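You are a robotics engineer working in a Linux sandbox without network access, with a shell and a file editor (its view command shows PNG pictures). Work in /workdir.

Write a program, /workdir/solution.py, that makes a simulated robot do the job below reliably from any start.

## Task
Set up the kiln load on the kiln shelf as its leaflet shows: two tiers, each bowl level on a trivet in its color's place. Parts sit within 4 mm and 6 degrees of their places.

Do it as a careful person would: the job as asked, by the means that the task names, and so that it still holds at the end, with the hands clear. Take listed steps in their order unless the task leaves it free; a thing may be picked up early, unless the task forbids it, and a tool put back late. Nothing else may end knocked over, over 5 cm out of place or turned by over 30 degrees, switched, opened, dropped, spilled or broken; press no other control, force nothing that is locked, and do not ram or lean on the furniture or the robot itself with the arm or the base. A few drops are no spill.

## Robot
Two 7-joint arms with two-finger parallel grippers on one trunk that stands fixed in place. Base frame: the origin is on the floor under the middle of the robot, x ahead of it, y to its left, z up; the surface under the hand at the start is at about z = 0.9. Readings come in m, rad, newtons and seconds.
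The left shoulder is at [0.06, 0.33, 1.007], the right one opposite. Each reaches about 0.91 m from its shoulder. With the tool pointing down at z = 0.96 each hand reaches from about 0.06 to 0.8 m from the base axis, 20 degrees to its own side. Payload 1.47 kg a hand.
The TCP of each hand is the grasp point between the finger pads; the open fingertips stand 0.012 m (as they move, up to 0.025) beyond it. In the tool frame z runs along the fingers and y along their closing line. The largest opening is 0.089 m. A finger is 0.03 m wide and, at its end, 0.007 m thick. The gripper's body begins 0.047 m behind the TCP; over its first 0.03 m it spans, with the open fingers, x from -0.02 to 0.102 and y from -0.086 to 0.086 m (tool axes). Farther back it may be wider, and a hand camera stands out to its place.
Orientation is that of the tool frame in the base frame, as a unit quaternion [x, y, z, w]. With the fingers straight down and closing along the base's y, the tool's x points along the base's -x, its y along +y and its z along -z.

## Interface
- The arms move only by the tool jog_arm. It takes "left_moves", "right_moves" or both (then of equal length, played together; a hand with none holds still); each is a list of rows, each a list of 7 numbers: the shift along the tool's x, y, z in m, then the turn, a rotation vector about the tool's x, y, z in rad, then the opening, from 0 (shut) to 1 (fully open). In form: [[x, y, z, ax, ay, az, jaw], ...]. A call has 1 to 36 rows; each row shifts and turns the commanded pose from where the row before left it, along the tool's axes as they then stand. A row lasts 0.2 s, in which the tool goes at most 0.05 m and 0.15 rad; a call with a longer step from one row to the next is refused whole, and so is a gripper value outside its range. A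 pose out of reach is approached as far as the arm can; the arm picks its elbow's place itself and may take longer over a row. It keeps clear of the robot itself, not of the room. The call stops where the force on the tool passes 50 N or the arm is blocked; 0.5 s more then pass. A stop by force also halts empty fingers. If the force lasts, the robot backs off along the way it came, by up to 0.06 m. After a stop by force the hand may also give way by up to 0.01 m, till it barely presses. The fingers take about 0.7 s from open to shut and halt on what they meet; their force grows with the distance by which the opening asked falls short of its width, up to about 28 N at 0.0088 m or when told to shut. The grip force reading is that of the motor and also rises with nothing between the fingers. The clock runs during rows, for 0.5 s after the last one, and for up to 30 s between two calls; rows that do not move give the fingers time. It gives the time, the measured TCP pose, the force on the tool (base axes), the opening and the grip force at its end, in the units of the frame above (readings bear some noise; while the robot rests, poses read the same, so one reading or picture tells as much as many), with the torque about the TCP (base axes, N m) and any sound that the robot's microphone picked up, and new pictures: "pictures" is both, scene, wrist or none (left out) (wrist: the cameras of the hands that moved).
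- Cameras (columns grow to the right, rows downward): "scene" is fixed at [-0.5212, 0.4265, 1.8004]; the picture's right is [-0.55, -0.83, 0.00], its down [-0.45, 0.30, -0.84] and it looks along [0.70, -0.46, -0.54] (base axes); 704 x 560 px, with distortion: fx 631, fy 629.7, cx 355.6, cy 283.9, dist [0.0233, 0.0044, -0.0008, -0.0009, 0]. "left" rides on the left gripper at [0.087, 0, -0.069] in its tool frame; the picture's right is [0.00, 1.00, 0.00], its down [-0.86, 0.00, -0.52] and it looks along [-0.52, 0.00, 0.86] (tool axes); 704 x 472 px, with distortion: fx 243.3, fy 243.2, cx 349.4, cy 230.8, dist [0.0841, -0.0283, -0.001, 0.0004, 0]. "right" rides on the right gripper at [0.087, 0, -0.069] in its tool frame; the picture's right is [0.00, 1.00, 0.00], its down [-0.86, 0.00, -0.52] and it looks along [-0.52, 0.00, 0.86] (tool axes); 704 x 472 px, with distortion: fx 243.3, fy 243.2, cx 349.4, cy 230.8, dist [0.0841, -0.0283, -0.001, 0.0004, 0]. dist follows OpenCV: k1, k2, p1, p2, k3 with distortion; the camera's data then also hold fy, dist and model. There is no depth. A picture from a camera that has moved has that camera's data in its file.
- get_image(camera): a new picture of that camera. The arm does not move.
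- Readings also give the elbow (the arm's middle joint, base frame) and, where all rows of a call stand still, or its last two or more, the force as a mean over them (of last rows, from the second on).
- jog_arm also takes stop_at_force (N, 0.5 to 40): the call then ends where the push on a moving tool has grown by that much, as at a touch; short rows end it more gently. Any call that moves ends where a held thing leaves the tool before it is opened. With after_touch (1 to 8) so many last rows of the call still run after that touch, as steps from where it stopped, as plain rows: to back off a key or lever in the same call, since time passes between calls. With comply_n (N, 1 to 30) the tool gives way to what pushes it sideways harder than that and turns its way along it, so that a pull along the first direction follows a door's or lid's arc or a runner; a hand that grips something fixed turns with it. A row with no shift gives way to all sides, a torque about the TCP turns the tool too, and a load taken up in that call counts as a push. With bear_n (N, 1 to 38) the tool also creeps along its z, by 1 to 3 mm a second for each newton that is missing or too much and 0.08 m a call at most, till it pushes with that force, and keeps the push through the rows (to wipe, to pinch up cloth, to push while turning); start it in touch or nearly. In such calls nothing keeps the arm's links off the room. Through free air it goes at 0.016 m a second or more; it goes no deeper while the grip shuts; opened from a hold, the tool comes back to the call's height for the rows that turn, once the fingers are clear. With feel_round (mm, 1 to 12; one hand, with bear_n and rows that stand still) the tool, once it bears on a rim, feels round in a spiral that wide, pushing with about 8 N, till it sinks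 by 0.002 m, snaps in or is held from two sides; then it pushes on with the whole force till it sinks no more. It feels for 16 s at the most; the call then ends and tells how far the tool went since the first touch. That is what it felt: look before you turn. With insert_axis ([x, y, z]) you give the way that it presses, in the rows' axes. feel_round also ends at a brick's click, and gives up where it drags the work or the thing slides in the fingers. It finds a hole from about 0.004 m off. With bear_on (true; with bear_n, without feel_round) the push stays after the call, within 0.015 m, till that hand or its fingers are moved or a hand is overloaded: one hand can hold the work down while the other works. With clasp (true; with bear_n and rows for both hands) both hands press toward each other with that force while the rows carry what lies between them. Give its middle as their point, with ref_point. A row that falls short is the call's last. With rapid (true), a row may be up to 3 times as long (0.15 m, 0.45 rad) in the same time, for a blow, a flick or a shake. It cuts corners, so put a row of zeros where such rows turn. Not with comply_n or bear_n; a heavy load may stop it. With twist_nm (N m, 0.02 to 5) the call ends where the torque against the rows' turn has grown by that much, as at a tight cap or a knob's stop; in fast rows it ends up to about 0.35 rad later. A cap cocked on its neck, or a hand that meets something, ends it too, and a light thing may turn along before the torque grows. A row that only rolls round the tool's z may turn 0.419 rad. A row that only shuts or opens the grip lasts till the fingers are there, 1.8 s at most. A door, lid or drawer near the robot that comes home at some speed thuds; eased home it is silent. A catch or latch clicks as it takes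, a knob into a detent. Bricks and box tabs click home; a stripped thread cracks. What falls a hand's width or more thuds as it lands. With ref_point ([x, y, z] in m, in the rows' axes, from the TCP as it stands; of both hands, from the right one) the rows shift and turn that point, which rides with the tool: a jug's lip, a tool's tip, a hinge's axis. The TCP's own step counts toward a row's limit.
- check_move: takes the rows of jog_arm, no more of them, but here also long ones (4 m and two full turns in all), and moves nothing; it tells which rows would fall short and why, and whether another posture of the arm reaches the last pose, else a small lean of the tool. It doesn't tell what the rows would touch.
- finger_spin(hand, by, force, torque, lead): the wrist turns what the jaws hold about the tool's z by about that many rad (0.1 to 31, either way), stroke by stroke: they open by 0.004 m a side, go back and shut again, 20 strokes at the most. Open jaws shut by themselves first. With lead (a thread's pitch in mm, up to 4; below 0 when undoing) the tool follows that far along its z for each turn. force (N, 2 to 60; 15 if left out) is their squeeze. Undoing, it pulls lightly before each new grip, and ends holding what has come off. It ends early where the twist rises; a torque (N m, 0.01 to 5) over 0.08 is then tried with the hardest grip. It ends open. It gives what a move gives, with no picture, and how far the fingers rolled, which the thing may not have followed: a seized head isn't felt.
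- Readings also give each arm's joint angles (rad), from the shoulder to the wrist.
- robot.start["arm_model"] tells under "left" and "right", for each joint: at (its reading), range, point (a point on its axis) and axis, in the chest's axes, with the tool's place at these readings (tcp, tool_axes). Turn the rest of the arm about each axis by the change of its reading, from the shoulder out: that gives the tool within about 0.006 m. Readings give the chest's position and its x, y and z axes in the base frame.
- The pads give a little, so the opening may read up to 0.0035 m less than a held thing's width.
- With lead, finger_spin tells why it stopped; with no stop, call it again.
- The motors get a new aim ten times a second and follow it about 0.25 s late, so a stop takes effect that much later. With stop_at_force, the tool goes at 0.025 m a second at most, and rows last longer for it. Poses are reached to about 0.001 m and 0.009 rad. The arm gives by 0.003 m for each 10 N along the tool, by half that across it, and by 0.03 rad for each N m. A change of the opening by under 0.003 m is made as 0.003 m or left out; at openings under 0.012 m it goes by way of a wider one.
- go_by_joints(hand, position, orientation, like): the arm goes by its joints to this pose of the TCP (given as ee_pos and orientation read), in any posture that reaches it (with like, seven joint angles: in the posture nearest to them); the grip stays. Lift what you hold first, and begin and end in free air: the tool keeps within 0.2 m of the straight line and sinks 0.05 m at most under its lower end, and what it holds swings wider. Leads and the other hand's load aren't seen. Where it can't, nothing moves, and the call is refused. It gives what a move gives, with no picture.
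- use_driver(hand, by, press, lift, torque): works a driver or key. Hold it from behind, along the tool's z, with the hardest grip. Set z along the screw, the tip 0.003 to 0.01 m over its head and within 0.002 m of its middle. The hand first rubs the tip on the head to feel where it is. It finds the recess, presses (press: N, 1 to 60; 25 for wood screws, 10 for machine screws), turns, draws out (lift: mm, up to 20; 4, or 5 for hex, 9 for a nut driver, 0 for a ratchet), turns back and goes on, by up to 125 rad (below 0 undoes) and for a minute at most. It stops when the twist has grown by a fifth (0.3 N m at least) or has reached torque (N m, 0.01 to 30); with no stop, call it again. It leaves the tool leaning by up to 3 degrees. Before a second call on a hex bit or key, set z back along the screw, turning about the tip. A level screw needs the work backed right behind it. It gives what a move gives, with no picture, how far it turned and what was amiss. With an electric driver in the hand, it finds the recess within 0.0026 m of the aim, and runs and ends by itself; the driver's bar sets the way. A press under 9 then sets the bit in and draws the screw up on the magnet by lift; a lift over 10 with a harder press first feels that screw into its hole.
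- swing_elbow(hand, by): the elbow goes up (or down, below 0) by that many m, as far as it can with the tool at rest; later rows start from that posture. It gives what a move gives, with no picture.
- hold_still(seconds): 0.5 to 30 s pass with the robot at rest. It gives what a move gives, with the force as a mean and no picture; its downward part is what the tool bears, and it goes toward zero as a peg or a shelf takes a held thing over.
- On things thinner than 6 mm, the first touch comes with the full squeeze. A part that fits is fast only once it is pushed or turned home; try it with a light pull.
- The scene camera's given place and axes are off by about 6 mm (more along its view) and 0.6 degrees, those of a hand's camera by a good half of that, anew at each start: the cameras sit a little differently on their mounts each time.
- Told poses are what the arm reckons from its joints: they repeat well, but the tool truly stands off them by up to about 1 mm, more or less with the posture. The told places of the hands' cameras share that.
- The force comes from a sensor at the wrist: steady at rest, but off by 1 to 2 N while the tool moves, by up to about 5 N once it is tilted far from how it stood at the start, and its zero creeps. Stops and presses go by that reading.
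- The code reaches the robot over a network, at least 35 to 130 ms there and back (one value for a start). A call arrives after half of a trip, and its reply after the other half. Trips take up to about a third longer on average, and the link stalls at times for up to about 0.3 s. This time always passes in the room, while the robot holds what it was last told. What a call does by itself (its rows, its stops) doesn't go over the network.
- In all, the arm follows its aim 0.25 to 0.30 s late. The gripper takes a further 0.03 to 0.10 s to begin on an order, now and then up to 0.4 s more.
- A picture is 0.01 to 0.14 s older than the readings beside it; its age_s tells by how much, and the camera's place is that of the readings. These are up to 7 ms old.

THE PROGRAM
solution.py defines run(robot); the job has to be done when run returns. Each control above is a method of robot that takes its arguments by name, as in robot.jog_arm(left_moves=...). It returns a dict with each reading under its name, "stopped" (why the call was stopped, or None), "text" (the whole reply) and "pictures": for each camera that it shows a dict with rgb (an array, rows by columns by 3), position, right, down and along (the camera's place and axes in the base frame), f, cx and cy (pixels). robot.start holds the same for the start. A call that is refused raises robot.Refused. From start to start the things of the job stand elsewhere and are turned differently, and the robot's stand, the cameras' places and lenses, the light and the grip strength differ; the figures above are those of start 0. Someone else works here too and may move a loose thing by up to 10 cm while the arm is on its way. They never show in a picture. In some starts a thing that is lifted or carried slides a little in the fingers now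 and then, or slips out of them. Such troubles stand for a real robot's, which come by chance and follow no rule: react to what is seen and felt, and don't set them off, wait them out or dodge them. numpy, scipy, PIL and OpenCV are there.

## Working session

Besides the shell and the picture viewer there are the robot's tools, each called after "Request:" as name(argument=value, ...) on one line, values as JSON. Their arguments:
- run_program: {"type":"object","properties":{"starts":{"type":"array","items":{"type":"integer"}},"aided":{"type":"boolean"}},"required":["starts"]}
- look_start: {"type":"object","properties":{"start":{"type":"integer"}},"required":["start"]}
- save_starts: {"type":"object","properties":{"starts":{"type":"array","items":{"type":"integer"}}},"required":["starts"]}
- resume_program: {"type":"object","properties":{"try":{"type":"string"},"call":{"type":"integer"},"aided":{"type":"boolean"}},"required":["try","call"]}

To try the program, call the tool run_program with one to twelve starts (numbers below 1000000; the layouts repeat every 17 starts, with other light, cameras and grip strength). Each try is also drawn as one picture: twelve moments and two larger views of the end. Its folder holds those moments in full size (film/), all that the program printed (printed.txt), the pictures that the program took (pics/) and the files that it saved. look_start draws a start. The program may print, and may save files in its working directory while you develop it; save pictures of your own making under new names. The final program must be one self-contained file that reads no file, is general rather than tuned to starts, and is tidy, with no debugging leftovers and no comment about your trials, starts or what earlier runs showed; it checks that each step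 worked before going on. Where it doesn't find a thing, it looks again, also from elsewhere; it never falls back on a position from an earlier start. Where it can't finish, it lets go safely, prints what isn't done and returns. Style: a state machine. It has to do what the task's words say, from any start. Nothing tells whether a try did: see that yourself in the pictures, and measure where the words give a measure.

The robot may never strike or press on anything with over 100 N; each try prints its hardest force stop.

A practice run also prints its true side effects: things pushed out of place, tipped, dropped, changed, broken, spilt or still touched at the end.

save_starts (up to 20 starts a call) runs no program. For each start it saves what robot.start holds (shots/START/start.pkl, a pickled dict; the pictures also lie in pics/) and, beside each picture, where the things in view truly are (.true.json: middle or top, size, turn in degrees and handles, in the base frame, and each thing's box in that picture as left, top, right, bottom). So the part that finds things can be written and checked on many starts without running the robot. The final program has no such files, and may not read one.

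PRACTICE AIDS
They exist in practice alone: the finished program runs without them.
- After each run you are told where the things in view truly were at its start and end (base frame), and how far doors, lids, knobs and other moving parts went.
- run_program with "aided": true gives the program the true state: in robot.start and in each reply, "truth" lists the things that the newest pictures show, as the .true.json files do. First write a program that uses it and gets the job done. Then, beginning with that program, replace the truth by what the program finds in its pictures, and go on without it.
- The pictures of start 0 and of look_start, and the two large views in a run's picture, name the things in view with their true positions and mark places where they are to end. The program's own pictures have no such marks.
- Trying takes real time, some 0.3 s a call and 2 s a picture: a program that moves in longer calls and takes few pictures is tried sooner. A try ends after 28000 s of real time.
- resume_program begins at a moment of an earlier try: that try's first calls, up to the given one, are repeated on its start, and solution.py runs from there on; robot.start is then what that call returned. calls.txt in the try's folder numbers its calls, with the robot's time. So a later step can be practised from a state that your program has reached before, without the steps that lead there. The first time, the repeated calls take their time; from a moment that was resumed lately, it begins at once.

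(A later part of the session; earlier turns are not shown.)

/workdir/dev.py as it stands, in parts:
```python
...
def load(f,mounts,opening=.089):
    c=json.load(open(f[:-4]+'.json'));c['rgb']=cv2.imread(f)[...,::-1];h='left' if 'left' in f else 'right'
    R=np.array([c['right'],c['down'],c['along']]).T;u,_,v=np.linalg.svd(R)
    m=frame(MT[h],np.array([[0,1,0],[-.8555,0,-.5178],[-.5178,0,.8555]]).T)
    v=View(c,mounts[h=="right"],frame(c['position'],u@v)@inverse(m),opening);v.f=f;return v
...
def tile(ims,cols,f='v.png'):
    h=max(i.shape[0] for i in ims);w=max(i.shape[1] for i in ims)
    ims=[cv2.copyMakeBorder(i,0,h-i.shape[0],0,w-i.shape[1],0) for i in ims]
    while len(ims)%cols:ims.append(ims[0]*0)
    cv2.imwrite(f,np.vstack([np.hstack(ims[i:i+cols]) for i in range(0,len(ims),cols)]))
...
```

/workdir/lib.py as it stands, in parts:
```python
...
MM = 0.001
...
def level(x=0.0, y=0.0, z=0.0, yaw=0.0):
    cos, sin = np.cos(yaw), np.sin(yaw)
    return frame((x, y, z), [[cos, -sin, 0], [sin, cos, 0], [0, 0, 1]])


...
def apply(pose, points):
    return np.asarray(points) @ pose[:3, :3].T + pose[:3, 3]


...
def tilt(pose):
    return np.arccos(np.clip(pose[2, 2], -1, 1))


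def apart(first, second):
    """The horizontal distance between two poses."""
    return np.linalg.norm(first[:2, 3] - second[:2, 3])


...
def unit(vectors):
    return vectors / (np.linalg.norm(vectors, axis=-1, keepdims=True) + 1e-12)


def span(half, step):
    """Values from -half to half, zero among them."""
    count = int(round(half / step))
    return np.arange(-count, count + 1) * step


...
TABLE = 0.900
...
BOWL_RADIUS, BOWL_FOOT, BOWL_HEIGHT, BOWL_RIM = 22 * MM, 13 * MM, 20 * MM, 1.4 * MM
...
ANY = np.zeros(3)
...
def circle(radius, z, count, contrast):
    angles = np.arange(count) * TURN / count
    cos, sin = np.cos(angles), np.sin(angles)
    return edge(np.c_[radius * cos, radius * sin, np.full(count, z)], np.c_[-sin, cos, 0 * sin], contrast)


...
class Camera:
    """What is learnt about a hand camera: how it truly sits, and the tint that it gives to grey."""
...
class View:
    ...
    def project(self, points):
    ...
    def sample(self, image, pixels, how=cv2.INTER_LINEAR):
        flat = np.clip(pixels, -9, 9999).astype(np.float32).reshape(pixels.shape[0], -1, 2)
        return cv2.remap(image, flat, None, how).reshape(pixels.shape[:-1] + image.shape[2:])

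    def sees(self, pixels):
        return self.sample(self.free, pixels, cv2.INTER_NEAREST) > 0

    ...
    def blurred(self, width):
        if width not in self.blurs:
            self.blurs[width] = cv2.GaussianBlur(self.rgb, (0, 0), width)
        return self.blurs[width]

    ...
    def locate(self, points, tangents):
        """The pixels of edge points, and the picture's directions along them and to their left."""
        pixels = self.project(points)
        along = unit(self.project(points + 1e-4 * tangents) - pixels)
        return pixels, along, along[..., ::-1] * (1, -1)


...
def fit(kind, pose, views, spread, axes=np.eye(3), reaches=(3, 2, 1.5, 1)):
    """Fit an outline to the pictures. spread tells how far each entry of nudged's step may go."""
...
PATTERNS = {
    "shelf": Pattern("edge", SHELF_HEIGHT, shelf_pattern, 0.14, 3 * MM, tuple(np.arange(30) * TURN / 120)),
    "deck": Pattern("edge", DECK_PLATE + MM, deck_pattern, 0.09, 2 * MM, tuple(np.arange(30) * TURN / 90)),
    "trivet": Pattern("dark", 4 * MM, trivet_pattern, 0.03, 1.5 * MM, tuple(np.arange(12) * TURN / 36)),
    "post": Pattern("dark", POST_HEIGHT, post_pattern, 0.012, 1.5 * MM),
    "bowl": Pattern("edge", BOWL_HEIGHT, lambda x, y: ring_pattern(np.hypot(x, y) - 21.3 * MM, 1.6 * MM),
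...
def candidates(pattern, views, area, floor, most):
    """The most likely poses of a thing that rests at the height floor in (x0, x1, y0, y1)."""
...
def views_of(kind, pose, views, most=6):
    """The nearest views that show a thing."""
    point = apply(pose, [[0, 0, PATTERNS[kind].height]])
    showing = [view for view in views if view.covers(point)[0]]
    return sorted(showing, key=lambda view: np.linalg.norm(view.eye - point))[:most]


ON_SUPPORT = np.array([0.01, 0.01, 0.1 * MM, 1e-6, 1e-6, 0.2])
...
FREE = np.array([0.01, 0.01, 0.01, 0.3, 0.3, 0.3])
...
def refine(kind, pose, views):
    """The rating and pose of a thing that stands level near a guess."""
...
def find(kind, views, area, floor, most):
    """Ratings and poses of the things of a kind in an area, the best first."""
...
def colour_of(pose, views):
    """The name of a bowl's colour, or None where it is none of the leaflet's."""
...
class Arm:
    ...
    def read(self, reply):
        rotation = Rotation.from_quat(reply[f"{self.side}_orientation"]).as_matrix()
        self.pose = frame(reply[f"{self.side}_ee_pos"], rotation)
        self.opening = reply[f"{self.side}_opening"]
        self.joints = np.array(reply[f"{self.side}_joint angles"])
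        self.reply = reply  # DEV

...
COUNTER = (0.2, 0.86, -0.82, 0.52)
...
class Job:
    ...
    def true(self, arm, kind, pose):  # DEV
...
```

```bash
cd /workdir && for f in runs/013_start*/log.txt; do grep -E -A2 '^ *[0-9]+ (red|yellow|green|blue|orange|purple|white) bowl' $f | grep -v '^--' | paste - - - | sed -E 's/cost [0-9.]+ \[[^]]*\]//; s/ +/ /g' | cut -c1-230 | head -9; done
```

```text
 192 red bowl right pitch 0.00 0.00	 198 hover 0.80 [-0.0 0.1 0.0|-0.0 -0.0 0.0] T<0.8 -0.7 0.0|58.0 t0>	 203 shut 43.7 0.74 [0.9 0.5 -0.1|-0.1 -0.5 -0.1] free [-0.3 0.1 0.3|-0.1 -0.3 -0.0] T<1.0 -0.0 0.0|57.0 t0>
 218 yellow bowl right pitch -0.15 -0.15	 223 hover 0.78 [-1.0 -0.2 0.0|0.0 -0.0 -0.0] T<0.7 0.5 -0.0|-44.0 t0>	 228 shut 42.4 0.70 [0.1 0.0 0.3|-0.1 0.0 -0.3] free [0.0 -0.0 0.1|0.0 -0.4 -0.0] T<0.5 -0.3 -0.0|-44.0 t0>
 243 green bowl right pitch -0.15 -0.15	 249 hover 0.78 [0.6 0.8 -0.0|-0.0 -0.0 0.0] T<0.5 0.1 0.0|-177.0 t0>	 254 shut 43.7 0.75 [-0.1 0.3 0.2|-0.2 0.0 -0.1] free [0.1 -0.1 0.0|0.2 -0.3 -0.0] T<0.6 0.7 0.0|-177.0 t0>
 271 blue bowl right pitch -0.00 -0.00	 278 hover 0.76 [-1.0 0.3 -0.0|0.0 -0.0 0.0] T<-0.5 -0.4 0.0|145.0 t0>	 282 shut 43.7 0.67 [0.6 0.8 0.3|0.0 -0.3 0.3] free [-0.7 -0.3 0.4|0.0 -1.0 0.0] T<-0.8 -1.3 0.0|145.0 t0>
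 556 green bowl left pitch -0.00 0.00	 559 hover 0.68 [-1.0 0.6 0.0|-0.0 -0.0 -0.0] T<-1.8 -0.7 0.0|62.0 t0>	 564 shut 43.7 0.67 [-1.3 0.5 -0.7|-0.1 -0.1 0.3] free [-0.3 0.2 0.9|-0.0 -0.7 -0.0] T<-0.2 -1.0 0.0|62.0 t0>
 676 yellow bowl left pitch -0.00 -0.00	 680 hover 0.76 [-2.1 1.6 -0.0|-0.0 0.0 0.0] T<3.2 -1.4 -0.8|0.3 t0>	 685 shut 43.7 0.73 [-0.2 0.5 -0.3|0.0 0.1 0.4] free [0.1 -0.0 -0.4|-0.0 0.8 -0.0] T<3.3 -1.5 -0.8|0.2 t0>
 698 green bowl left pitch -0.00 0.00	 707 hover 0.70 [-1.2 1.3 -0.0|-0.0 0.0 0.0] T<-1.7 -1.5 0.0|64.0 t0>	 711 shut 43.7 0.67 [-1.1 1.9 -0.8|0.1 0.3 0.2] free [0.4 -0.0 -0.4|-0.1 -0.2 0.0] T<-1.2 -1.6 0.0|65.0 t0>
 839 yellow bowl left pitch 0.00 -0.00	 843 hover 0.77 [-1.3 1.4 -0.0|0.0 0.0 -0.0] T<2.3 -1.8 -0.0|45.0 t0>	 848 shut 42.4 0.72 [0.2 0.8 -0.2|-0.3 -0.1 -0.0] free [-0.0 0.1 0.1|0.2 0.1 -0.0] T<2.2 -1.8 0.0|45.0 t0>
 863 green bowl left pitch 0.00 -0.00	 867 hover 0.76 [-0.2 0.6 -0.0|0.0 0.0 -0.0] T<2.4 -2.4 0.0|-170.0 t0>	 871 shut 42.8 0.75 [0.6 2.3 -0.0|0.2 0.1 0.5] free [0.2 -0.3 -0.2|-0.1 1.3 -0.0] T<1.5 -3.8 0.1|-170.0 t0>
 163 red bowl right pitch 0.00 0.00	 169 hover 0.78 [0.1 1.0 -0.0|0.0 -0.0 -0.0] T<-0.3 -0.9 0.0|-150.0 t0>	 173 shut 43.7 0.77 [1.0 0.4 -0.2|-0.1 -0.1 -0.3] free [0.1 0.0 0.1|-0.2 -0.4 -0.0] T<-0.4 -0.6 0.0|-150.0 t0>
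 188 yellow bowl right pitch 0.00 0.00	 193 hover 0.77 [-0.9 0.8 0.0|-0.0 -0.0 0.0] T<0.6 -0.9 0.0|-76.0 t0>	 198 shut 42.4 0.74 [-0.3 0.4 0.5|-0.1 -0.2 0.2] free [-0.3 -0.0 0.4|0.0 -0.2 -0.0] T<0.1 -0.9 -0.0|-75.0 t0>
 217 yellow bowl right pitch 0.00 0.00	 225 hover 0.78 [0.3 -0.2 0.0|-0.0 -0.0 -0.0] T<0.5 -0.1 -0.0|-60.0 t0>	 230 shut 43.7 0.76 [0.3 0.2 -0.6|-0.1 0.1 0.1] free [-0.1 0.1 0.2|-0.1 -0.1 -0.0] T<0.0 -0.4 -0.0|-60.0 t0>
 245 green bowl right pitch 0.00 -0.00	 250 hover 0.78 [0.4 0.1 0.0|-0.0 -0.0 -0.0] T<0.4 -0.1 0.0|166.0 t0>	 254 shut 42.4 0.74 [0.2 0.2 0.2|-0.1 0.1 0.2] free [0.3 -0.0 -0.1|0.0 -0.3 -0.0] T<0.0 -0.8 0.0|165.0 t0>
 269 blue bowl right pitch -0.15 -0.15	 275 hover 0.75 [0.5 -0.4 -0.0|-0.0 0.0 -0.0] T<0.2 -0.2 0.0|-46.0 t0>	 280 shut 42.4 0.74 [-0.1 0.6 0.1|0.2 0.2 -0.1] free [0.1 -0.1 0.1|-0.1 -0.8 0.0] T<0.0 -0.5 0.0|-46.0 t0>
 439 blue bowl left pitch -0.01 0.00	 445 hover 0.77 [0.3 -0.3 0.0|0.0 -0.0 -2.0] T<0.3 0.5 2.4|93.0 t0>	 449 shut 43.7 0.72 [4.2 -0.6 0.1|-0.3 0.0 -2.4] free [-0.7 0.6 0.7|-0.0 -1.7 -0.0] T<-3.5 0.5 2.4|94.4 t5>
 478 blue bowl left pitch -0.00 -0.00	 484 hover 0.75 [-2.1 1.6 -0.0|-0.0 0.0 -0.0] T<2.0 0.4 -0.6|-143.9 t0>	 489 shut 43.7 0.75 [-0.6 -0.5 0.2|-0.3 -0.3 0.0] free [0.3 0.1 -0.5|-0.1 0.5 0.0] T<2.4 1.0 -0.6|-143.9 t0>
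 772 orange bowl right pitch 0.00 0.00	 778 hover 0.79 [0.0 -0.0 -0.0|0.0 -0.0 0.0] T<0.7 -1.0 0.0|-79.1 t0>	 782 shut 42.8 0.75 [0.9 0.0 0.0|-0.1 -0.3 0.0] free [-0.0 0.0 0.0|0.2 0.0 0.0] T<-0.2 -0.7 0.0|-77.1 t1>
 797 purple bowl right pitch -0.30 -0.30	 802 hover 0.76 [0.5 0.2 0.0|0.0 -0.0 -0.0] T[[0.415, -0.148, 0.983], 0]	 807 shut 43.7 0.74 [0.1 0.2 0.4|0.2 -0.4 0.2] free [-0.2 -0.0 0.6|-0.1 -0.6 0.0] T[[0.415, -0.148, 0.983], 0]
 264 red bowl right pitch 0.00 -0.00	 269 hover 0.78 [0.5 0.8 0.0|0.0 -0.0 0.1] T<0.4 0.4 0.0|-176.1 t0>	 274 shut 43.6 0.73 [0.0 -0.2 -0.5|0.1 0.3 0.1] free [0.2 -0.1 0.5|-0.1 -0.3 -0.0] T<0.6 0.9 0.0|-176.1 t0>
 289 yellow bowl right pitch 0.00 -0.00	 294 hover 0.74 [0.6 1.1 -0.0|0.0 0.0 0.0] T<-0.7 0.2 0.0|149.0 t0>	 298 shut 43.6 0.57 [-0.2 -0.0 -0.6|0.1 0.0 0.0] free [0.4 0.1 -0.2|-0.1 0.9 -0.0] T<-0.7 0.3 0.0|149.0 t0>
 314 green bowl right pitch 0.00 -0.00	 319 hover 0.74 [0.6 0.9 0.0|0.0 -0.0 0.1] T<0.1 0.5 0.0|146.9 t0>	 324 shut 43.6 0.65 [0.6 0.8 -0.4|0.3 0.0 -0.4] free [-0.2 0.1 0.4|-0.1 -1.3 0.0] T<-0.3 -0.1 0.0|146.9 t0>
 339 blue bowl right pitch 0.00 -0.00	 344 hover 0.74 [0.4 1.0 -0.0|-0.0 -0.0 0.1] T<0.4 0.3 0.0|-102.1 t0>	 349 shut 42.9 0.75 [-0.1 0.6 0.2|-0.2 0.0 0.2] free [0.1 -0.3 0.5|-0.0 -0.7 -0.0] T<0.4 -0.4 0.0|-102.1 t0>
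 188 red bowl right pitch 0.00 -0.00	 193 hover 0.79 [1.0 0.7 -0.0|-0.0 -0.0 -0.0] T<1.5 -0.9 0.0|64.0 t0>	 197 shut 43.5 0.76 [-0.2 1.0 0.3|0.1 -0.1 0.1] free [0.1 -0.1 0.1|-0.0 -0.4 0.0] T<0.7 -0.4 0.0|65.0 t0>
 213 yellow bowl right pitch 0.30 0.30	 217 hover 0.72 [0.5 1.2 -0.0|0.0 -0.0 -0.0] T<-0.2 0.9 -0.0|72.0 t0>	 222 shut 42.9 0.70 [0.5 0.3 -0.8|0.1 -0.1 0.2] free [-0.3 -0.3 0.1|0.4 -0.4 0.0] T<-0.6 -0.1 -0.0|72.1 t0>
 237 green bowl right pitch 0.00 -0.00	 241 hover 0.76 [0.2 0.8 -0.0|0.0 0.0 0.0] T<1.2 -0.2 0.0|32.0 t0>	 246 shut 43.5 0.76 [-0.2 0.5 -0.0|-0.1 0.3 -0.0] free [-0.1 0.0 0.2|-0.0 0.2 0.0] T<0.6 -0.2 0.0|32.0 t0>
 262 blue bowl right pitch 0.15 0.15	 267 hover 0.74 [0.5 2.2 0.0|-0.0 -0.0 -0.1] T<1.0 -0.7 0.0|86.1 t0>	 271 shut 43.5 0.74 [1.5 0.2 -0.2|0.1 0.1 0.0] free [0.1 0.4 -0.5|0.1 1.3 -0.0] T<-1.2 0.2 0.0|86.1 t0>
 797 green bowl right pitch -0.00 0.00	 802 hover 0.76 [-1.9 1.1 0.0|-0.0 -0.0 0.0] T<1.5 -0.4 0.1|156.0 t0>	 806 shut 43.5 0.73 [1.1 0.0 0.2|0.1 -0.1 -0.2] free [0.0 0.0 0.1|-0.0 -0.2 0.0] T<0.5 0.3 0.1|156.0 t0>
 820 blue bowl right pitch 0.00 -0.00	 826 hover 0.76 [0.1 0.9 -0.0|-0.0 0.0 0.0] T<0.9 -0.2 0.0|103.0 t0>	 830 shut 42.3 0.75 [-0.5 0.5 -0.4|0.3 0.0 0.1] free [0.2 -0.1 0.0|0.0 0.1 -0.0] T<1.1 -0.4 0.0|103.0 t0>
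 983 orange bowl right pitch 0.15 0.15	 988 hover 0.72 [0.9 2.3 0.0|-0.0 -0.0 -0.0] T<0.4 -0.9 0.0|85.0 t0>	 992 shut 43.5 0.63 [0.1 1.4 -0.0|0.0 0.1 -0.2] free [-0.1 -0.4 0.1|0.1 -0.4 0.0] T<-0.2 -1.0 -0.0|85.0 t0>
 1007 purple bowl right pitch -0.00 0.00	 1017 hover 0.70 [-1.4 -1.2 -0.0|0.0 -0.0 0.0] T[[0.544, -0.226, 0.929], 0]	 1021 shut 43.5 0.68 [-0.6 -0.4 -0.2|0.2 0.1 -0.4] free [0.2 0.5 0.2|0.0 -0.9 0.0] T[[0.544, -0.226, 0.929], 0]
 1037 white bowl right pitch -0.00 -0.00	 1042 hover 0.71 [-0.2 1.3 -0.0|-0.0 -0.0 0.0] T[[0.544, -0.226, 0.929], 0]	 1047 shut 42.9 0.70 [1.3 0.9 0.4|-0.1 -0.1 -0.3] free [-0.1 -0.5 -0.2|-0.1 1.1 0.0] T[[0.544, -0.226, 0.929], 0]
```

```bash
cd /workdir && grep -n get_image runs/013_start2/calls.txt | awk '{split($1,a,":"); printf "%s@%s ", a[2],$2}' | cut -c1-1500; ls runs/013_start2/pics | sed -n 1,12p; ls runs/013_start2/
```

```text
5@9.5 8@12.2 11@15.0 14@18.6 17@22.6 20@25.4 23@28.2 28@37.6 31@40.2 34@42.8 37@45.4 40@49.6 43@55.6 46@59.4 49@62.2 52@65.0 55@67.5 58@80.7 62@84.8 64@87.9 71@97.5 74@104.0 78@108.1 80@114.5 89@127.8 92@131.6 95@135.3 98@139.2 101@143.4 105@147.8 107@151.3 114@161.4 117@169.1 121@173.2 123@177.5 130@187.7 133@192.8 137@197.2 139@202.7 146@213.1 149@217.5 153@221.8 155@226.2 162@236.8 165@241.3 169@246.1 171@251.0 178@261.6 181@267.2 185@271.5 187@277.0 194@287.5 197@291.9 200@295.8 203@299.5 206@303.3 209@307.9 213@312.0 215@315.9 222@326.0 225@330.0 229@334.1 231@337.8 238@348.1 241@352.1 245@356.4 247@360.3 254@370.3 258@379.8 262@384.1 264@390.4 271@400.5 274@404.6 277@408.4 280@412.2 283@416.0 286@423.6 290@427.7 292@431.2 301@444.6 304@448.5 307@452.3 310@456.1 313@486.7 317@491.0 319@494.6 328@508.1 331@511.9 334@515.7 337@519.5 342@562.3 345@565.1 348@567.9 351@571.5 354@575.5 357@578.2 360@581.0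 365@590.5 368@593.1 371@595.7 374@598.3 377@602.5 380@608.5 383@612.2 386@615.0 389@617.8 392@620.4 395@654.8 398@658.6 401@662.4 404@666.2 407@677.8 411@681.9 413@686.0 422@699.5 425@703.3 428@707.1 431@710.9 434@741.7 438@746.4 440@748.5 449@760.1 452@763.9 455@767.7 458@771.5 461@777.8 465@782.1 467@786.6 474@796.8 477@801.8 481@806.1 483@810.2 490@820.5 493@825.9 497@830.5 499@833.7 506@844.4 509@848.9 512@852.6 515@856.4 518@860.2 521@864.1 525@868.4 527@871.8 534@882.0 537@886.7 541@890.8 543@894.1 550@904.3 556@919.5 560@923.6 562@927.4 573@948.5 576@952.2 579@956.0 58
000_left.json
000_left.png
000_right.json
000_right.png
000_scene.json
000_scene.png
006_left.json
006_left.png
010_left.json
010_left.png
013_left.json
013_left.png
calls.txt
film
film.png
log.txt
pics
printed.txt
solution.py
```

```bash
cd /workdir && cat > t15.py <<'E'
from dev import *
def pics(run):
    """number of picture by time"""
    out={}
    fs=sorted(glob.glob('runs/%s/pics/*t.png'%run),key=lambda f:int(os.path.basename(f).split('_')[0]))[2:]
    ts=[float(l.split()[1]) for l in open('runs/%s/calls.txt'%run) if 'get_image' in l]
    return list(zip(ts,fs))
def crop(v,p,r=.032,size=300):
    c=v.project(np.array([p]))[0];d=np.linalg.norm(p-v.eye);h=r*v.focal[0]/d*1.15
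    s=size/(2*h);M=np.float32([[s,0,size/2-s*c[0]],[0,s,size/2-s*c[1]]])
    return cv2.warpAffine(np.uint8(v.rgb[...,::-1]),M,(size,size),flags=cv2.INTER_CUBIC),M
def cams(run):
    l=[x for x in open('runs/%s/log.txt'%run) if ' things ' in x][-1];m=eval(l.split('things')[1]);c=[Camera(),Camera()]
    for a,v in zip(c,m):a.mount=np.array(v)/1000
    return c
if __name__=='__main__':
    run='013_start2';P=pics(run);C=cams(run)
    vs=[load(f,C) for t,f in P if 403<t<417]
    ims=[]
    for v in vs:
        for p in ([.544,-.226,.935],[.477,-.22,.935],[.485,-.152,.935],[.551,-.16,.935]):
            ims.append(crop(v,np.array(p))[0])
    tile(ims,4)
E
python t15.py
```

```text
(no output)
```

View /workdir/v.png

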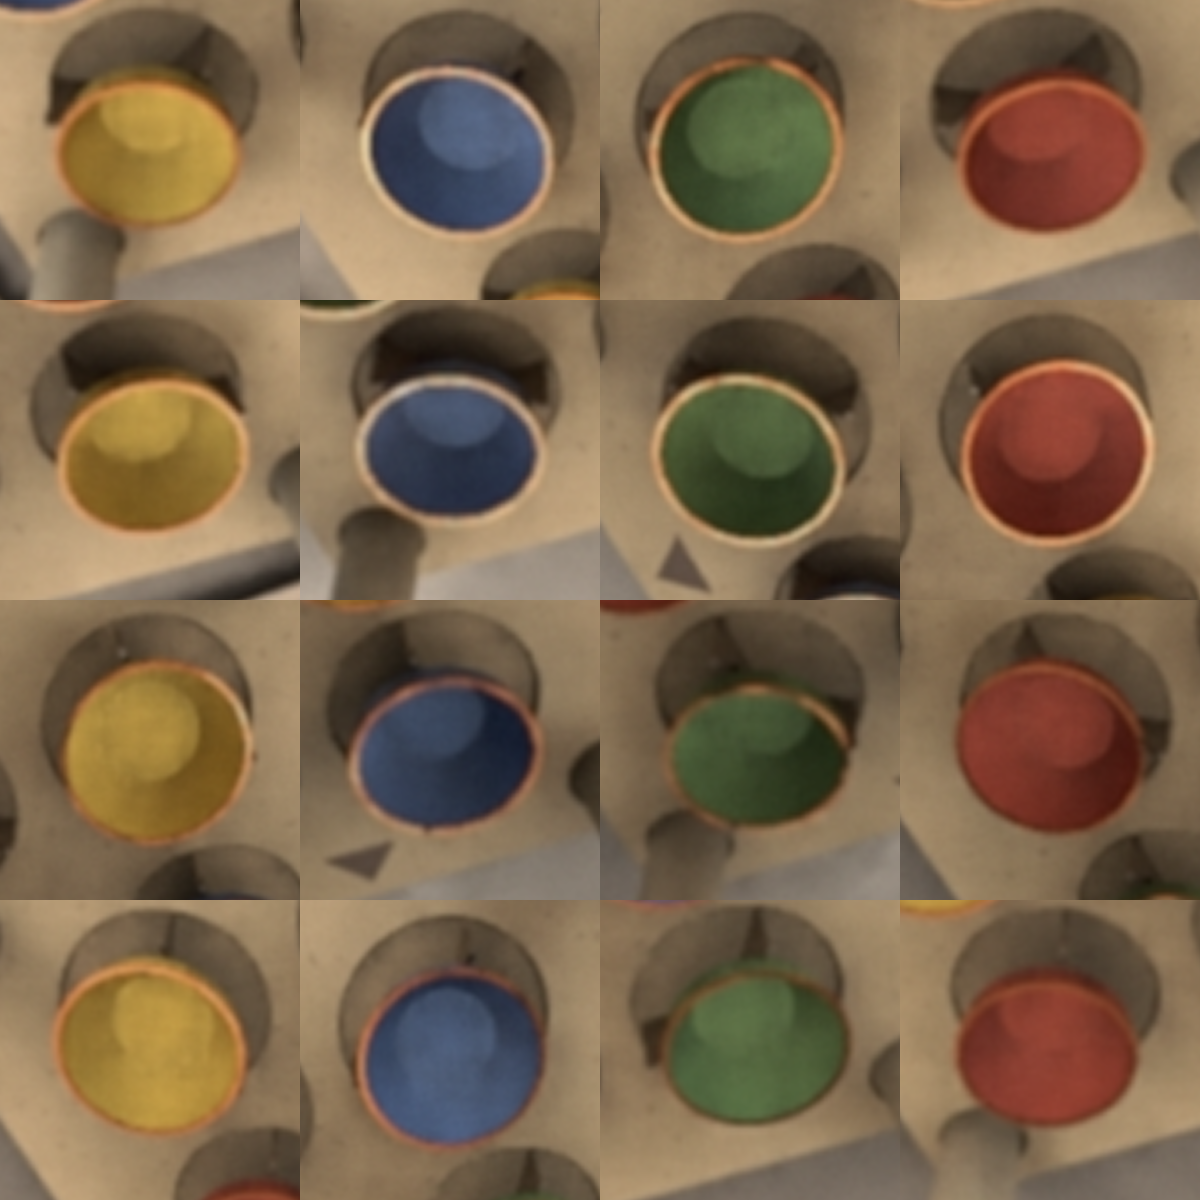

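```bash
cd /workdir && cat > t16.py <<'E'
from t15 import *
import re
D=[]
for run in ['013_start2','013_start10','013_start13','013_start15']:
    P=pics(run);C=cams(run);n=0
    for l in open('runs/%s/log.txt'%run):
        m=re.match(r' *(\d+) INSPECT \[(.*)\] (\w+) (\d)',l)
        if not m or m[4]!='4':continue
        t=int(m[1]);spot=np.array([float(x) for x in m[2].split()])
        if t>1500 or (run=='013_start15' and t>700):continue
        fs=[f for tt,f in P if tt<t+.6][-4:];vs=[load(f,C) for f in fs]
        got=[]
        for fl in (.9,.92,.974):
            for r,p in find('bowl',vs,(spot[0]-.1,spot[0]+.1,spot[1]-.1,spot[1]+.1),fl,6):
                if r>.68 and len(views_of('bowl',p,vs))>2:got.append((r,p))
        got.sort(key=lambda x:-x[0]);keep=[]
        for r,p in got:
            if all(apart(p,q)>.02 for q in keep):keep.append(p)
        for p in keep:D.append((run,t,fs,p,colour_of(p,views_of('bowl',p,vs))))
    print(run,len(D))
pickle.dump(D,open('bowls.pkl','wb'))
E
time python t16.py
```

```text
013_start2 22
013_start10 45
013_start13 73
013_start15 79
real	0m15.397s
user	0m15.163s
sys	0m0.199s
```

```bash
cd /workdir && cat > t17.py <<'E'
from t15 import *
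import lib
from scipy.special import ndtr
D=pickle.load(open('bowls.pkl','rb'));CC={r:cams(r) for r in set(d[0] for d in D)};VV={}
def V(run,f):
    if f not in VV:VV[f]=load(f,CC[run])
    return VV[f]
old=lib.measure_edges
def make(width=1.4,sig=.9,L=2.0,noise=2.,mode='norm',R=21.3,gam=1):
  def me(view,kind,pose,reach):
    if kind!='bowl':return old(view,kind,pose,reach)
    e=circle(R*MM,BOWL_HEIGHT,48,ANY);points=apply(pose,e[:,:3])
    pixels,along,left=view.locate(points,e[:,3:6]@pose[:3,:3].T)
    slopes=np.stack([((view.project(points+1e-4*a)-pixels)*left).sum(1)/1e-4 for a in np.eye(3)],1)
    w=width*MM*np.linalg.norm(slopes,axis=1)
    win=span(w.mean()/2+L,.5);offs=span(reach+.5,.5);allo=span(offs[-1]+win[-1],.5)
    across=pixels[:,None]+allo[:,None]*left[:,None]
    prof=sum(view.sample(view.blurred(.6),across+s*along[:,None],cv2.INTER_CUBIC) for s in (-.6,.6))/2
    prof=np.maximum(prof,0)**gam*100**(1-gam)/gam
    W=np.lib.stride_tricks.sliding_window_view(prof,len(win),1)
    W=W-W.mean(-1,keepdims=True)
    a,b=ndtr((win+w[:,None]/2)/sig),ndtr((win-w[:,None]/2)/sig)
    odd=unit(a+b-1);even=unit(a-b-(a-b).mean(1,keepdims=True))
    eo=(np.einsum('nocw,nw->noc',W,odd)**2).sum(-1);ee=(np.einsum('nocw,nw->noc',W,even)**2).sum(-1)
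    tot=(W**2).sum((-1,-2))
    if mode=='norm':st=(eo+ee)/(tot+noise**2*len(win)*3)
    elif mode=='sum':st=np.sqrt(eo+ee)
    elif mode=='even':st=np.sqrt(ee)
    elif mode=='mix':st=np.sqrt(ee+.25*eo)
    elif mode=='nmix':st=(ee+.6*eo)/(tot+noise**2*len(win)*3)
    best=1+np.argmax((st*np.exp(-.5*(offs/(2*reach+2))**2))[:,1:-1],1)
    bf,pk,af=(st[np.arange(len(best)),best+s] for s in (-1,0,1))
    off=offs[best]+.5*np.clip(.5*(bf-af)/np.minimum(bf-2*pk+af,-1e-9),-1,1)
    ok=view.sees(pixels)&view.sees(pixels+off[:,None]*left)
    return points[ok],off[ok],slopes[ok]
  return me
def ev(name,me,show=False):
    lib.measure_edges=me;out=[];sv=[];rs=[]
    for run,t,fs,p,col in D:
        vs=views_of('bowl',p,[V(run,f) for f in fs]);q=fit('bowl',p,vs,ON_SUPPORT);fr=fit('bowl',q,vs,FREE)
        top=lambda T:apply(T,[0,0,.02])
        out.append([np.degrees(tilt(fr)),(top(fr)-top(q))[2]/MM]);
        for v in vs:
            s=fit('bowl',q,[v],ON_SUPPORT);d=(s-q)[:2,3];u=unit((v.eye-q[:3,3])[:2]);sv.append([d@u/MM,(d[0]*u[1]-d[1]*u[0])/MM])
            rs.append(np.median(np.abs(me(v,'bowl',s,1.5)[1])))
        if show:print(run,t,col,np.round(p[:3,3],3),np.round(out[-1],1))
    out=np.array(out);sv=np.array(sv)
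    print('%-28s tilt med %.1f p90 %.1f max %.1f | z %.2f sd %.2f max %.1f | single %.2f sd %.2f, %.2f sd %.2f| res %.2f'%(name,np.median(out[:,0]),np.percentile(out[:,0],90),out[:,0].max(),out[:,1].mean(),out[:,1].std(),abs(out[:,1]).max(),sv[:,0].mean(),sv[:,0].std(),sv[:,1].mean(),sv[:,1].std(),np.mean(rs)))
if __name__=='__main__':
    ev('old',old)
    for mode in ('norm','sum','even','mix','nmix'):
        for w in (1.4,2.):ev('%s w%.1f'%(mode,w),make(width=w,mode=mode))
E
time python t17.py
```

```text
old                          tilt med 2.1 p90 3.4 max 6.1 | z -1.21 sd 0.89 max 3.3 | single 0.77 sd 0.78, 0.24 sd 0.64| res 0.37
norm w1.4                    tilt med 1.2 p90 3.2 max 6.7 | z -0.61 sd 0.73 max 2.2 | single 0.33 sd 0.60, 0.13 sd 0.40| res 0.28
norm w2.0                    tilt med 1.1 p90 2.7 max 3.5 | z -0.25 sd 0.57 max 1.6 | single 0.16 sd 0.47, 0.12 sd 0.34| res 0.25
sum w1.4                     tilt med 3.5 p90 5.8 max 7.9 | z -1.61 sd 0.96 max 3.3 | single 0.96 sd 0.97, 0.24 sd 0.88| res 0.54
sum w2.0                     tilt med 4.0 p90 6.7 max 8.6 | z -1.75 sd 1.03 max 3.6 | single 1.02 sd 1.03, 0.27 sd 0.95| res 0.56
even w1.4                    tilt med 1.5 p90 3.2 max 4.7 | z -0.05 sd 1.01 max 3.7 | single 0.26 sd 0.90, 0.11 sd 0.57| res 0.28
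even w2.0                    tilt med 1.7 p90 3.7 max 5.6 | z 0.00 sd 1.00 max 3.7 | single 0.23 sd 0.96, 0.11 sd 0.59| res 0.31
mix w1.4                     tilt med 1.0 p90 1.8 max 4.9 | z -0.35 sd 0.93 max 3.5 | single 0.29 sd 0.70, 0.15 sd 0.33| res 0.23
mix w2.0                     tilt med 1.2 p90 2.1 max 6.8 | z -0.29 sd 0.83 max 2.9 | single 0.26 sd 0.74, 0.12 sd 0.38| res 0.24
nmix w1.4                    tilt med 1.3 p90 3.0 max 4.2 | z -0.04 sd 0.86 max 3.6 | single 0.17 sd 0.77, 0.10 sd 0.55| res 0.27
nmix w2.0                    tilt med 1.6 p90 3.5 max 6.6 | z 0.05 sd 0.80 max 3.4 | single 0.14 sd 0.81, 0.10 sd 0.59| res 0.31
real	0m41.956s
user	0m40.595s
sys	0m1.030s
```

```bash
cd /workdir && cat > t18.py <<'E'
from t17 import *
for kw in [dict(width=1.7),dict(width=2.3),dict(width=2,L=1.5),dict(width=2,L=3),dict(width=2,sig=1.2),dict(width=1.6,sig=1.2),dict(width=2,sig=.7),dict(width=2,noise=1),dict(width=2,noise=4),dict(width=2,R=21),dict(width=2,R=21.6),dict(width=2,gam=2.2),dict(width=2,gam=.5)]:
    ev(str(kw),make(**kw))
E
time python t18.py
```

```text
{'width': 1.7}               tilt med 1.1 p90 2.8 max 5.5 | z -0.42 sd 0.64 max 2.3 | single 0.24 sd 0.50, 0.12 sd 0.33| res 0.25
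{'width': 2.3}               tilt med 1.2 p90 3.0 max 4.0 | z -0.22 sd 0.56 max 1.5 | single 0.15 sd 0.49, 0.09 sd 0.39| res 0.28
{'width': 2, 'L': 1.5}       tilt med 1.3 p90 3.0 max 7.2 | z -0.32 sd 0.60 max 2.2 | single 0.18 sd 0.47, 0.10 sd 0.34| res 0.27
{'width': 2, 'L': 3}         tilt med 1.2 p90 2.1 max 3.6 | z -0.33 sd 0.65 max 1.7 | single 0.21 sd 0.51, 0.10 sd 0.37| res 0.25
{'width': 2, 'sig': 1.2}     tilt med 1.2 p90 2.8 max 4.7 | z -0.27 sd 0.54 max 1.6 | single 0.19 sd 0.50, 0.09 sd 0.37| res 0.26
{'width': 1.6, 'sig': 1.2}   tilt med 1.2 p90 2.7 max 6.1 | z -0.34 sd 0.56 max 1.7 | single 0.22 sd 0.50, 0.11 sd 0.32| res 0.25
{'width': 2, 'sig': 0.7}     tilt med 1.2 p90 3.4 max 8.0 | z -0.39 sd 0.71 max 2.4 | single 0.22 sd 0.49, 0.11 sd 0.39| res 0.27
{'width': 2, 'noise': 1}     tilt med 1.2 p90 2.5 max 3.5 | z -0.23 sd 0.56 max 1.6 | single 0.15 sd 0.45, 0.10 sd 0.33| res 0.24
{'width': 2, 'noise': 4}     tilt med 1.2 p90 2.8 max 6.0 | z -0.35 sd 0.65 max 2.4 | single 0.21 sd 0.51, 0.12 sd 0.40| res 0.26
{'width': 2, 'R': 21}        tilt med 1.7 p90 3.1 max 5.5 | z -0.31 sd 0.69 max 1.7 | single 0.26 sd 0.50, 0.09 sd 0.39| res 0.34
{'width': 2, 'R': 21.6}      tilt med 1.3 p90 2.6 max 3.9 | z -0.17 sd 0.59 max 1.8 | single 0.01 sd 0.46, 0.14 sd 0.35| res 0.32
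{'width': 2, 'gam': 2.2}     tilt med 1.2 p90 2.6 max 5.4 | z -0.22 sd 0.57 max 2.1 | single 0.14 sd 0.46, 0.11 sd 0.39| res 0.26
{'width': 2, 'gam': 0.5}     tilt med 1.2 p90 2.8 max 3.6 | z -0.30 sd 0.61 max 1.9 | single 0.18 sd 0.49, 0.11 sd 0.34| res 0.25
real	0m49.530s
user	0m48.839s
sys	0m0.614s
```

```bash
cd /workdir && python - <<'E'
s=open('t17.py').read()
s=s.replace("    elif mode=='nmix'","""    elif mode=='p':st=((eo+ee)/(tot+noise**2*len(win)*3))**pw*np.sqrt(ee+k*eo)
    elif mode=='q':st=np.log((ee+k*eo+1)/(tot-eo-ee+noise**2*len(win)*3))+20
    elif mode=='r':st=((ee+k*eo)/(tot-eo-ee+noise**2*len(win)*3))**.25
    elif mode=='nmix'""").replace("gam=1):","gam=1,pw=1,k=.25,N=48):").replace("BOWL_HEIGHT,48,ANY","BOWL_HEIGHT,N,ANY")
open('t17.py','w').write(s)
E
cat > t18.py <<'E'
from t17 import *
for kw in [dict(width=2,noise=1,L=2.5),dict(width=2,noise=1,L=2.5,N=96),dict(width=1.8,noise=1,mode='p',pw=3),dict(width=1.8,noise=1,mode='p',pw=8),dict(width=1.8,noise=1,mode='p',pw=8,k=.05),dict(width=1.8,noise=1,mode='r'),dict(width=1.8,noise=1,mode='r',k=.05),dict(width=1.8,noise=2,mode='r',k=.1),dict(width=1.8,noise=1,mode='r',k=1),dict(width=1.8,noise=1,mode='r',L=3,sig=1.1)]:
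    ev(str(list(kw.values())),make(**kw))
E
time python t18.py
```

```text
[2, 1, 2.5]                  tilt med 1.2 p90 2.3 max 3.4 | z -0.30 sd 0.59 max 1.6 | single 0.18 sd 0.46, 0.10 sd 0.34| res 0.25
[2, 1, 2.5, 96]              tilt med 1.2 p90 2.3 max 3.9 | z -0.25 sd 0.56 max 1.5 | single 0.17 sd 0.45, 0.10 sd 0.33| res 0.24
[1.8, 1, 'p', 3]             tilt med 1.2 p90 1.9 max 5.5 | z -0.38 sd 0.87 max 3.1 | single 0.27 sd 0.64, 0.12 sd 0.37| res 0.22
[1.8, 1, 'p', 8]             tilt med 1.2 p90 2.1 max 4.9 | z -0.44 sd 0.76 max 1.9 | single 0.29 sd 0.68, 0.12 sd 0.38| res 0.22
[1.8, 1, 'p', 8, 0.05]       tilt med 1.2 p90 2.2 max 3.4 | z -0.29 sd 0.98 max 3.5 | single 0.30 sd 0.75, 0.13 sd 0.48| res 0.23
[1.8, 1, 'r']                tilt med 1.4 p90 3.5 max 6.5 | z -0.67 sd 1.06 max 4.0 | single 0.30 sd 0.78, 0.09 sd 0.42| res 0.24
[1.8, 1, 'r', 0.05]          tilt med 1.4 p90 2.9 max 6.2 | z -0.45 sd 0.89 max 3.3 | single 0.23 sd 0.66, 0.12 sd 0.41| res 0.21
[1.8, 2, 'r', 0.1]           tilt med 1.3 p90 2.5 max 3.5 | z -0.40 sd 0.92 max 3.5 | single 0.22 sd 0.66, 0.12 sd 0.36| res 0.21
[1.8, 1, 'r', 1]             tilt med 1.7 p90 5.6 max 8.5 | z -1.24 sd 1.27 max 3.8 | single 0.80 sd 1.05, 0.16 sd 0.77| res 0.36
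[1.8, 1, 'r', 3, 1.1]        tilt med 1.4 p90 2.3 max 3.5 | z -0.32 sd 0.87 max 3.5 | single 0.25 sd 0.74, 0.13 sd 0.39| res 0.24
real	0m43.920s
user	0m43.137s
sys	0m0.625s
```

```bash
cd /workdir && cat > t18.py <<'E'
from t15 import *
run='013_start13';P=pics(run);C=cams(run)
ims=[crop(load(f,C),np.array([.65,-.689,.905]),.04)[0] for t,f in P if 606<t<631]
vs=[load(f,C) for t,f in P if t<65]
for p in ([.368,.208,.905],[.65,-.689,.905]):
  ims+=[crop(v,np.array(p),.04)[0] for v in views_of('trivet',level(*p),vs)[:5]]
tile(ims,5)
print(len(ims))
for r,p in find('trivet',vs,COUNTER,TABLE,16):print('%.2f'%r,p[:3,3],len(views_of('trivet',p,vs)))
print([np.round(p[:2,3],3).tolist() for p in candidates(PATTERNS['trivet'],vs,COUNTER,TABLE,25)])
print(refine('trivet',level(.368,.207,.9,0.),views_of('trivet',level(.368,.207,.9),vs)))
E
python t18.py; python - <<'E'
import json,glob,collections
for n in range(17):
    S={}
    for f in glob.glob('/workdir/shots/%d/pics/*.true.json'%n):
        for t in json.load(open(f))['things']:
            if not any(k in t['name'] for k in('wing','bowl','post','deck','kiln shelf')):S[t['name']]=t['centre']
    print(n,S)
E
```

```text
10
0.91 [0.528  0.0932 0.9   ] 6
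0.90 [0.4211 0.0836 0.9   ] 6
0.88 [0.5828 0.2247 0.9   ] 4
0.87 [0.5625 0.0111 0.9001] 6
0.86 [0.3228 0.1231 0.9   ] 6
0.86 [0.4793 0.0377 0.9   ] 6
0.66 [ 0.6501 -0.6893  0.9   ] 2
[[0.563, 0.011], [0.529, 0.093], [0.325, 0.122], [0.481, 0.038], [0.424, 0.083], [0.65, -0.69], [0.583, 0.225], [0.379, -0.592], [0.367, -0.262], [0.352, -0.609], [0.371, -0.273], [0.412, -0.606], [0.325, 0.143], [0.262, 0.372], [0.533, -0.465], [0.251, 0.168], [0.263, 0.165], [0.622, -0.471], [0.676, -0.553], [0.263, 0.354], [0.377, -0.364], [0.77, -0.036], [0.67, -0.348], [0.448, -0.489], [0.544, 0.012]]
(np.float64(0.5302577628642411), array([[ 0.9941, -0.1082, -0.    ,  0.368 ],
       [ 0.1082,  0.9941,  0.    ,  0.207 ],
       [-0.    , -0.    ,  1.    ,  0.9   ],
       [ 0.    ,  0.    ,  0.    ,  1.    ]]))
0 {}
1 {}
2 {}
3 {}
4 {}
5 {}
6 {}
7 {}
8 {}
9 {}
10 {}
11 {}
12 {}
13 {}
14 {}
15 {}
16 {}
```

View /workdir/v.png

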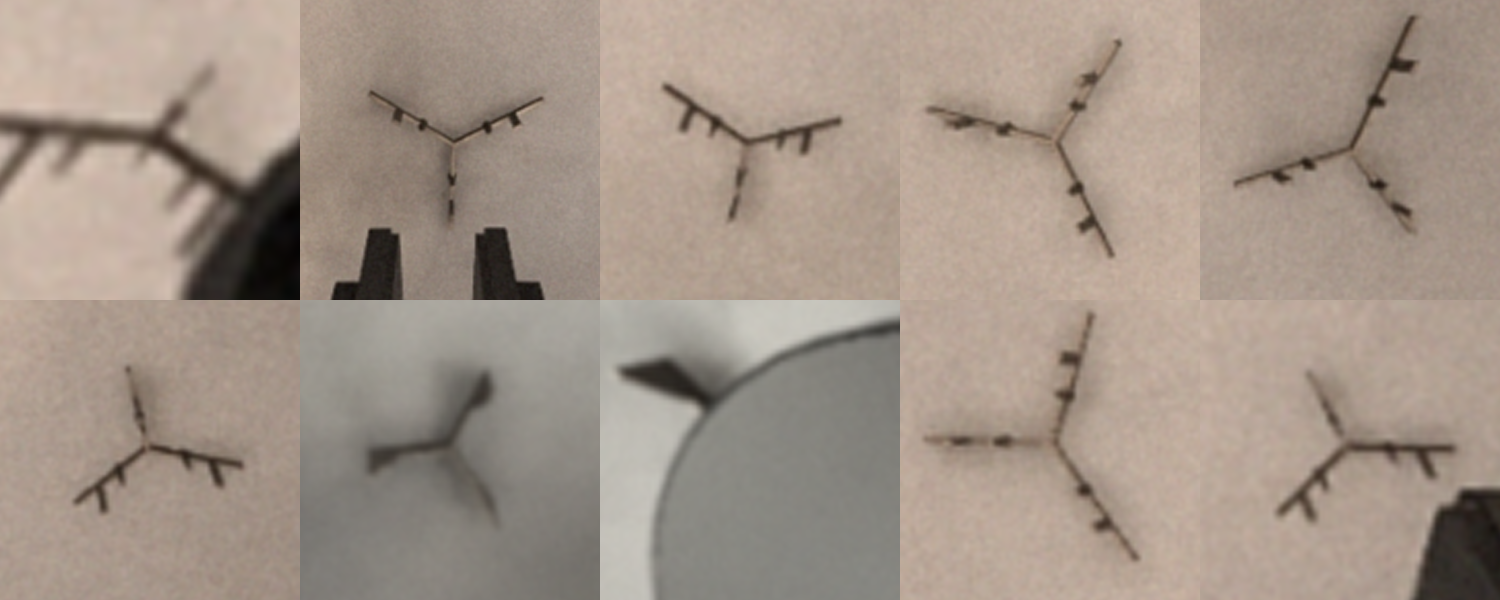

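```bash
cd /workdir && sed -n 264,276p runs/013_start15/calls.txt; cp solution.py /tmp/keep.py; cat > solution.py <<'E'
import numpy as np
def show(n,r):
    print(n,r['t'],r['right_ee_pos'],r['right_orientation'],r['right_wrist_force'],r['right_ft_torque'],r['right_opening'],r['stopped'])
    print('  ',[(t['centre'],t['tilt']) for t in r.get('truth') or [] if 'post' in t['name']])
def run(robot):
    show('start',robot.start)
    r=robot.jog_arm(right_moves=[[0,0,0,0,0,0,0]]*2,bear_n=8,feel_round=4,insert_axis=[0,0,1],pictures='wrist')
    show('feel',r);print(r['text'][:600])
    r=robot.jog_arm(right_moves=[[0,0,0,0,0,0,0]]*2,pictures='none');show('still',r)
    r=robot.jog_arm(right_moves=[[0,0,0,0,0,0,.034/.089]]*2,pictures='wrist');show('open',r)
    r=robot.jog_arm(right_moves=[[0,0,-.012,0,0,0,.034/.089]]*3,pictures='wrist');show('up',r)
E
```

```text
264 373.5 s jog_arm
265 373.5 s get_image
266 377.9 s jog_arm
267 378.0 s get_image
268 379.0 s jog_arm
269 380.0 s jog_arm
270 381.0 s jog_arm
271 384.4 s jog_arm
272 385.6 s jog_arm
273 387.0 s jog_arm
274 387.1 s check_move
275 391.7 s jog_arm
276 391.8 s get_image
```

Request:
resume_program(try="013_start15", call=271, aided=true)

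```text
start 15: the program ran to its end; ended at 405 s after 4 calls; force stops 0; side effects: none; picture: runs/014_start15/film.png
truly, at the start (base frame, m): kiln shelf middle [0.431, -0.055, 0.907], turned 87.0 degrees; kiln post middle [0.458, 0.165, 0.927], turned 59.0 degrees; kiln post middle [0.632, -0.252, 0.927], turned 109.0 degrees; kiln post middle [0.558, -0.017, 0.927], turned 164.0 degrees; kiln post middle [0.64, -0.158, 0.927], turned -132.0 degrees; steel deck middle [0.494, -0.257, 0.92], turned -87.0 degrees; wing trivet middle [0.271, 0.012, 0.91], turned -51.0 degrees; red enamel bowl middle [0.425, -0.418, 0.91], turned -146.0 degrees; wing trivet middle [0.292, -0.142, 0.91], turned -118.0 degrees; yellow enamel bowl middle [0.539, -0.392, 0.91], turned -166.0 degrees; wing trivet middle [0.499, 0.083, 0.91], turned -66.0 degrees; green enamel bowl middle [0.61, -0.476, 0.91], turned 177.0 degrees; wing trivet middle [0.549, 0.178, 0.91], turned -112.0 degrees; blue enamel bowl middle [0.502, -0.47, 0.91], turned -72.0 degrees; wing trivet middle [0.333, 0.105, 0.91], turned -81.0 degrees; orange enamel bowl middle [0.633, -0.359, 0.91], turned 25.0 degrees
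truly, at the end (base frame, m): kiln shelf middle [0.431, -0.058, 0.907], turned 88.0 degrees; kiln post middle [0.458, 0.165, 0.927], turned 59.0 degrees; kiln post middle [0.356, -0.128, 0.936], turned 147.0 degrees; kiln post middle [0.558, -0.017, 0.927], turned 164.0 degrees; kiln post middle [0.64, -0.158, 0.927], turned -132.0 degrees; steel deck middle [0.494, -0.257, 0.92], turned -87.0 degrees; wing trivet middle [0.466, -0.088, 0.921], turned -32.0 degrees; red enamel bowl middle [0.395, -0.09, 0.929], turned -87.0 degrees; wing trivet middle [0.398, -0.095, 0.921], turned -152.0 degrees; yellow enamel bowl middle [0.399, -0.024, 0.929], turned -123.0 degrees; wing trivet middle [0.403, -0.019, 0.921], turned -32.0 degrees; green enamel bowl middle [0.463, -0.091, 0.929], turned -125.0 degrees; wing trivet middle [0.549, 0.178, 0.91], turned -112.0 degrees; blue enamel bowl middle [0.464, -0.026, 0.929], turned -14.0 degrees; wing trivet middle [0.468, -0.031, 0.921], turned -152.0 degrees; orange enamel bowl middle [0.633, -0.359, 0.91], turned 25.0 degrees
start 384.4 [0.3534, -0.1225, 0.9736] [0.994, 0.105, 0.027, 0.001] [0.0, -0.2, 0.7] [0.04, -0.01, 0.01] 0.0221 stopped in row 15 (right hand): the force on the tool changed by as much as was asked; the commanded pose now lies on the row's line, as far along as the tool got
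   [([0.458, 0.165, 0.927], 0), ([0.356, -0.122, 0.941], 3), ([0.558, -0.017, 0.927], 0), ([0.64, -0.158, 0.927], 0)]
feel 401.6 [0.3479, -0.1296, 0.9682] [0.994, 0.104, 0.038, -0.002] [7.9, -1.4, 10.7] [-0.04, -0.48, 0.04] 0.0211 None
   [([0.458, 0.165, 0.927], 0), ([0.352, -0.129, 0.938], 8), ([0.558, -0.017, 0.927], 0), ([0.64, -0.158, 0.927], 0)]
t: 401.6
left_ee_pos: [0.3003, 0.5195, 1.1405]
left_orientation: [0.534, 0.845, -0.001, 0.001]
left_wrist_force: [-0.1, -0.2, 0.2]
left_mean force: [-0.18, -0.1, 0.24]
left_ft_torque: [0.03, -0.01, 0.01]
left_opening: 0.0888
left_grip_force: 0.0
left_joint angles: [-0.543, -0.543, -0.084, 2.039, -0.04, 1.646, 1.396]
left_elbow: [-0.0331, 0.2791, 1.285]
right_ee_pos: [0.3479, -0.1296, 0.9682]
right_orientation: [0.994, 0.104, 0.038, -0.002]
right_wrist_force: [7.9, -1.4, 10.7]
right_mean force: [0.03, -0.24, 7.75]
right_ft_torque: [-0.04, -0.48, 0.04]
right_opening: 0.0211
right_grip_force: 27.
still 402.6 [0.3477, -0.1295, 0.9682] [0.994, 0.104, 0.037, -0.003] [7.4, -1.4, 10.7] [-0.04, -0.46, 0.03] 0.0211 None
   [([0.458, 0.165, 0.927], 0), ([0.352, -0.129, 0.938], 8), ([0.558, -0.017, 0.927], 0), ([0.64, -0.158, 0.927], 0)]
open 404.2 [0.3477, -0.1296, 0.9682] [0.994, 0.104, 0.037, -0.003] [-0.3, -0.1, 0.4] [0.01, -0.06, 0.01] 0.0337 None
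   [([0.458, 0.165, 0.927], 0), ([0.356, -0.128, 0.936], 0), ([0.558, -0.017, 0.927], 0), ([0.64, -0.158, 0.927], 0)]
up 405.4 [0.3402, -0.1307, 0.9956] [0.994, 0.105, 0.022, -0.001] [0.0, 0.2, 0.0] [-0.03, 0.0, 0.0] 0.0337 None
   [([0.458, 0.165, 0.927], 0), ([0.356, -0.128, 0.936], 0), ([0.558, -0.017, 0.927], 0), ([0.64, -0.158, 0.927], 0)]
```

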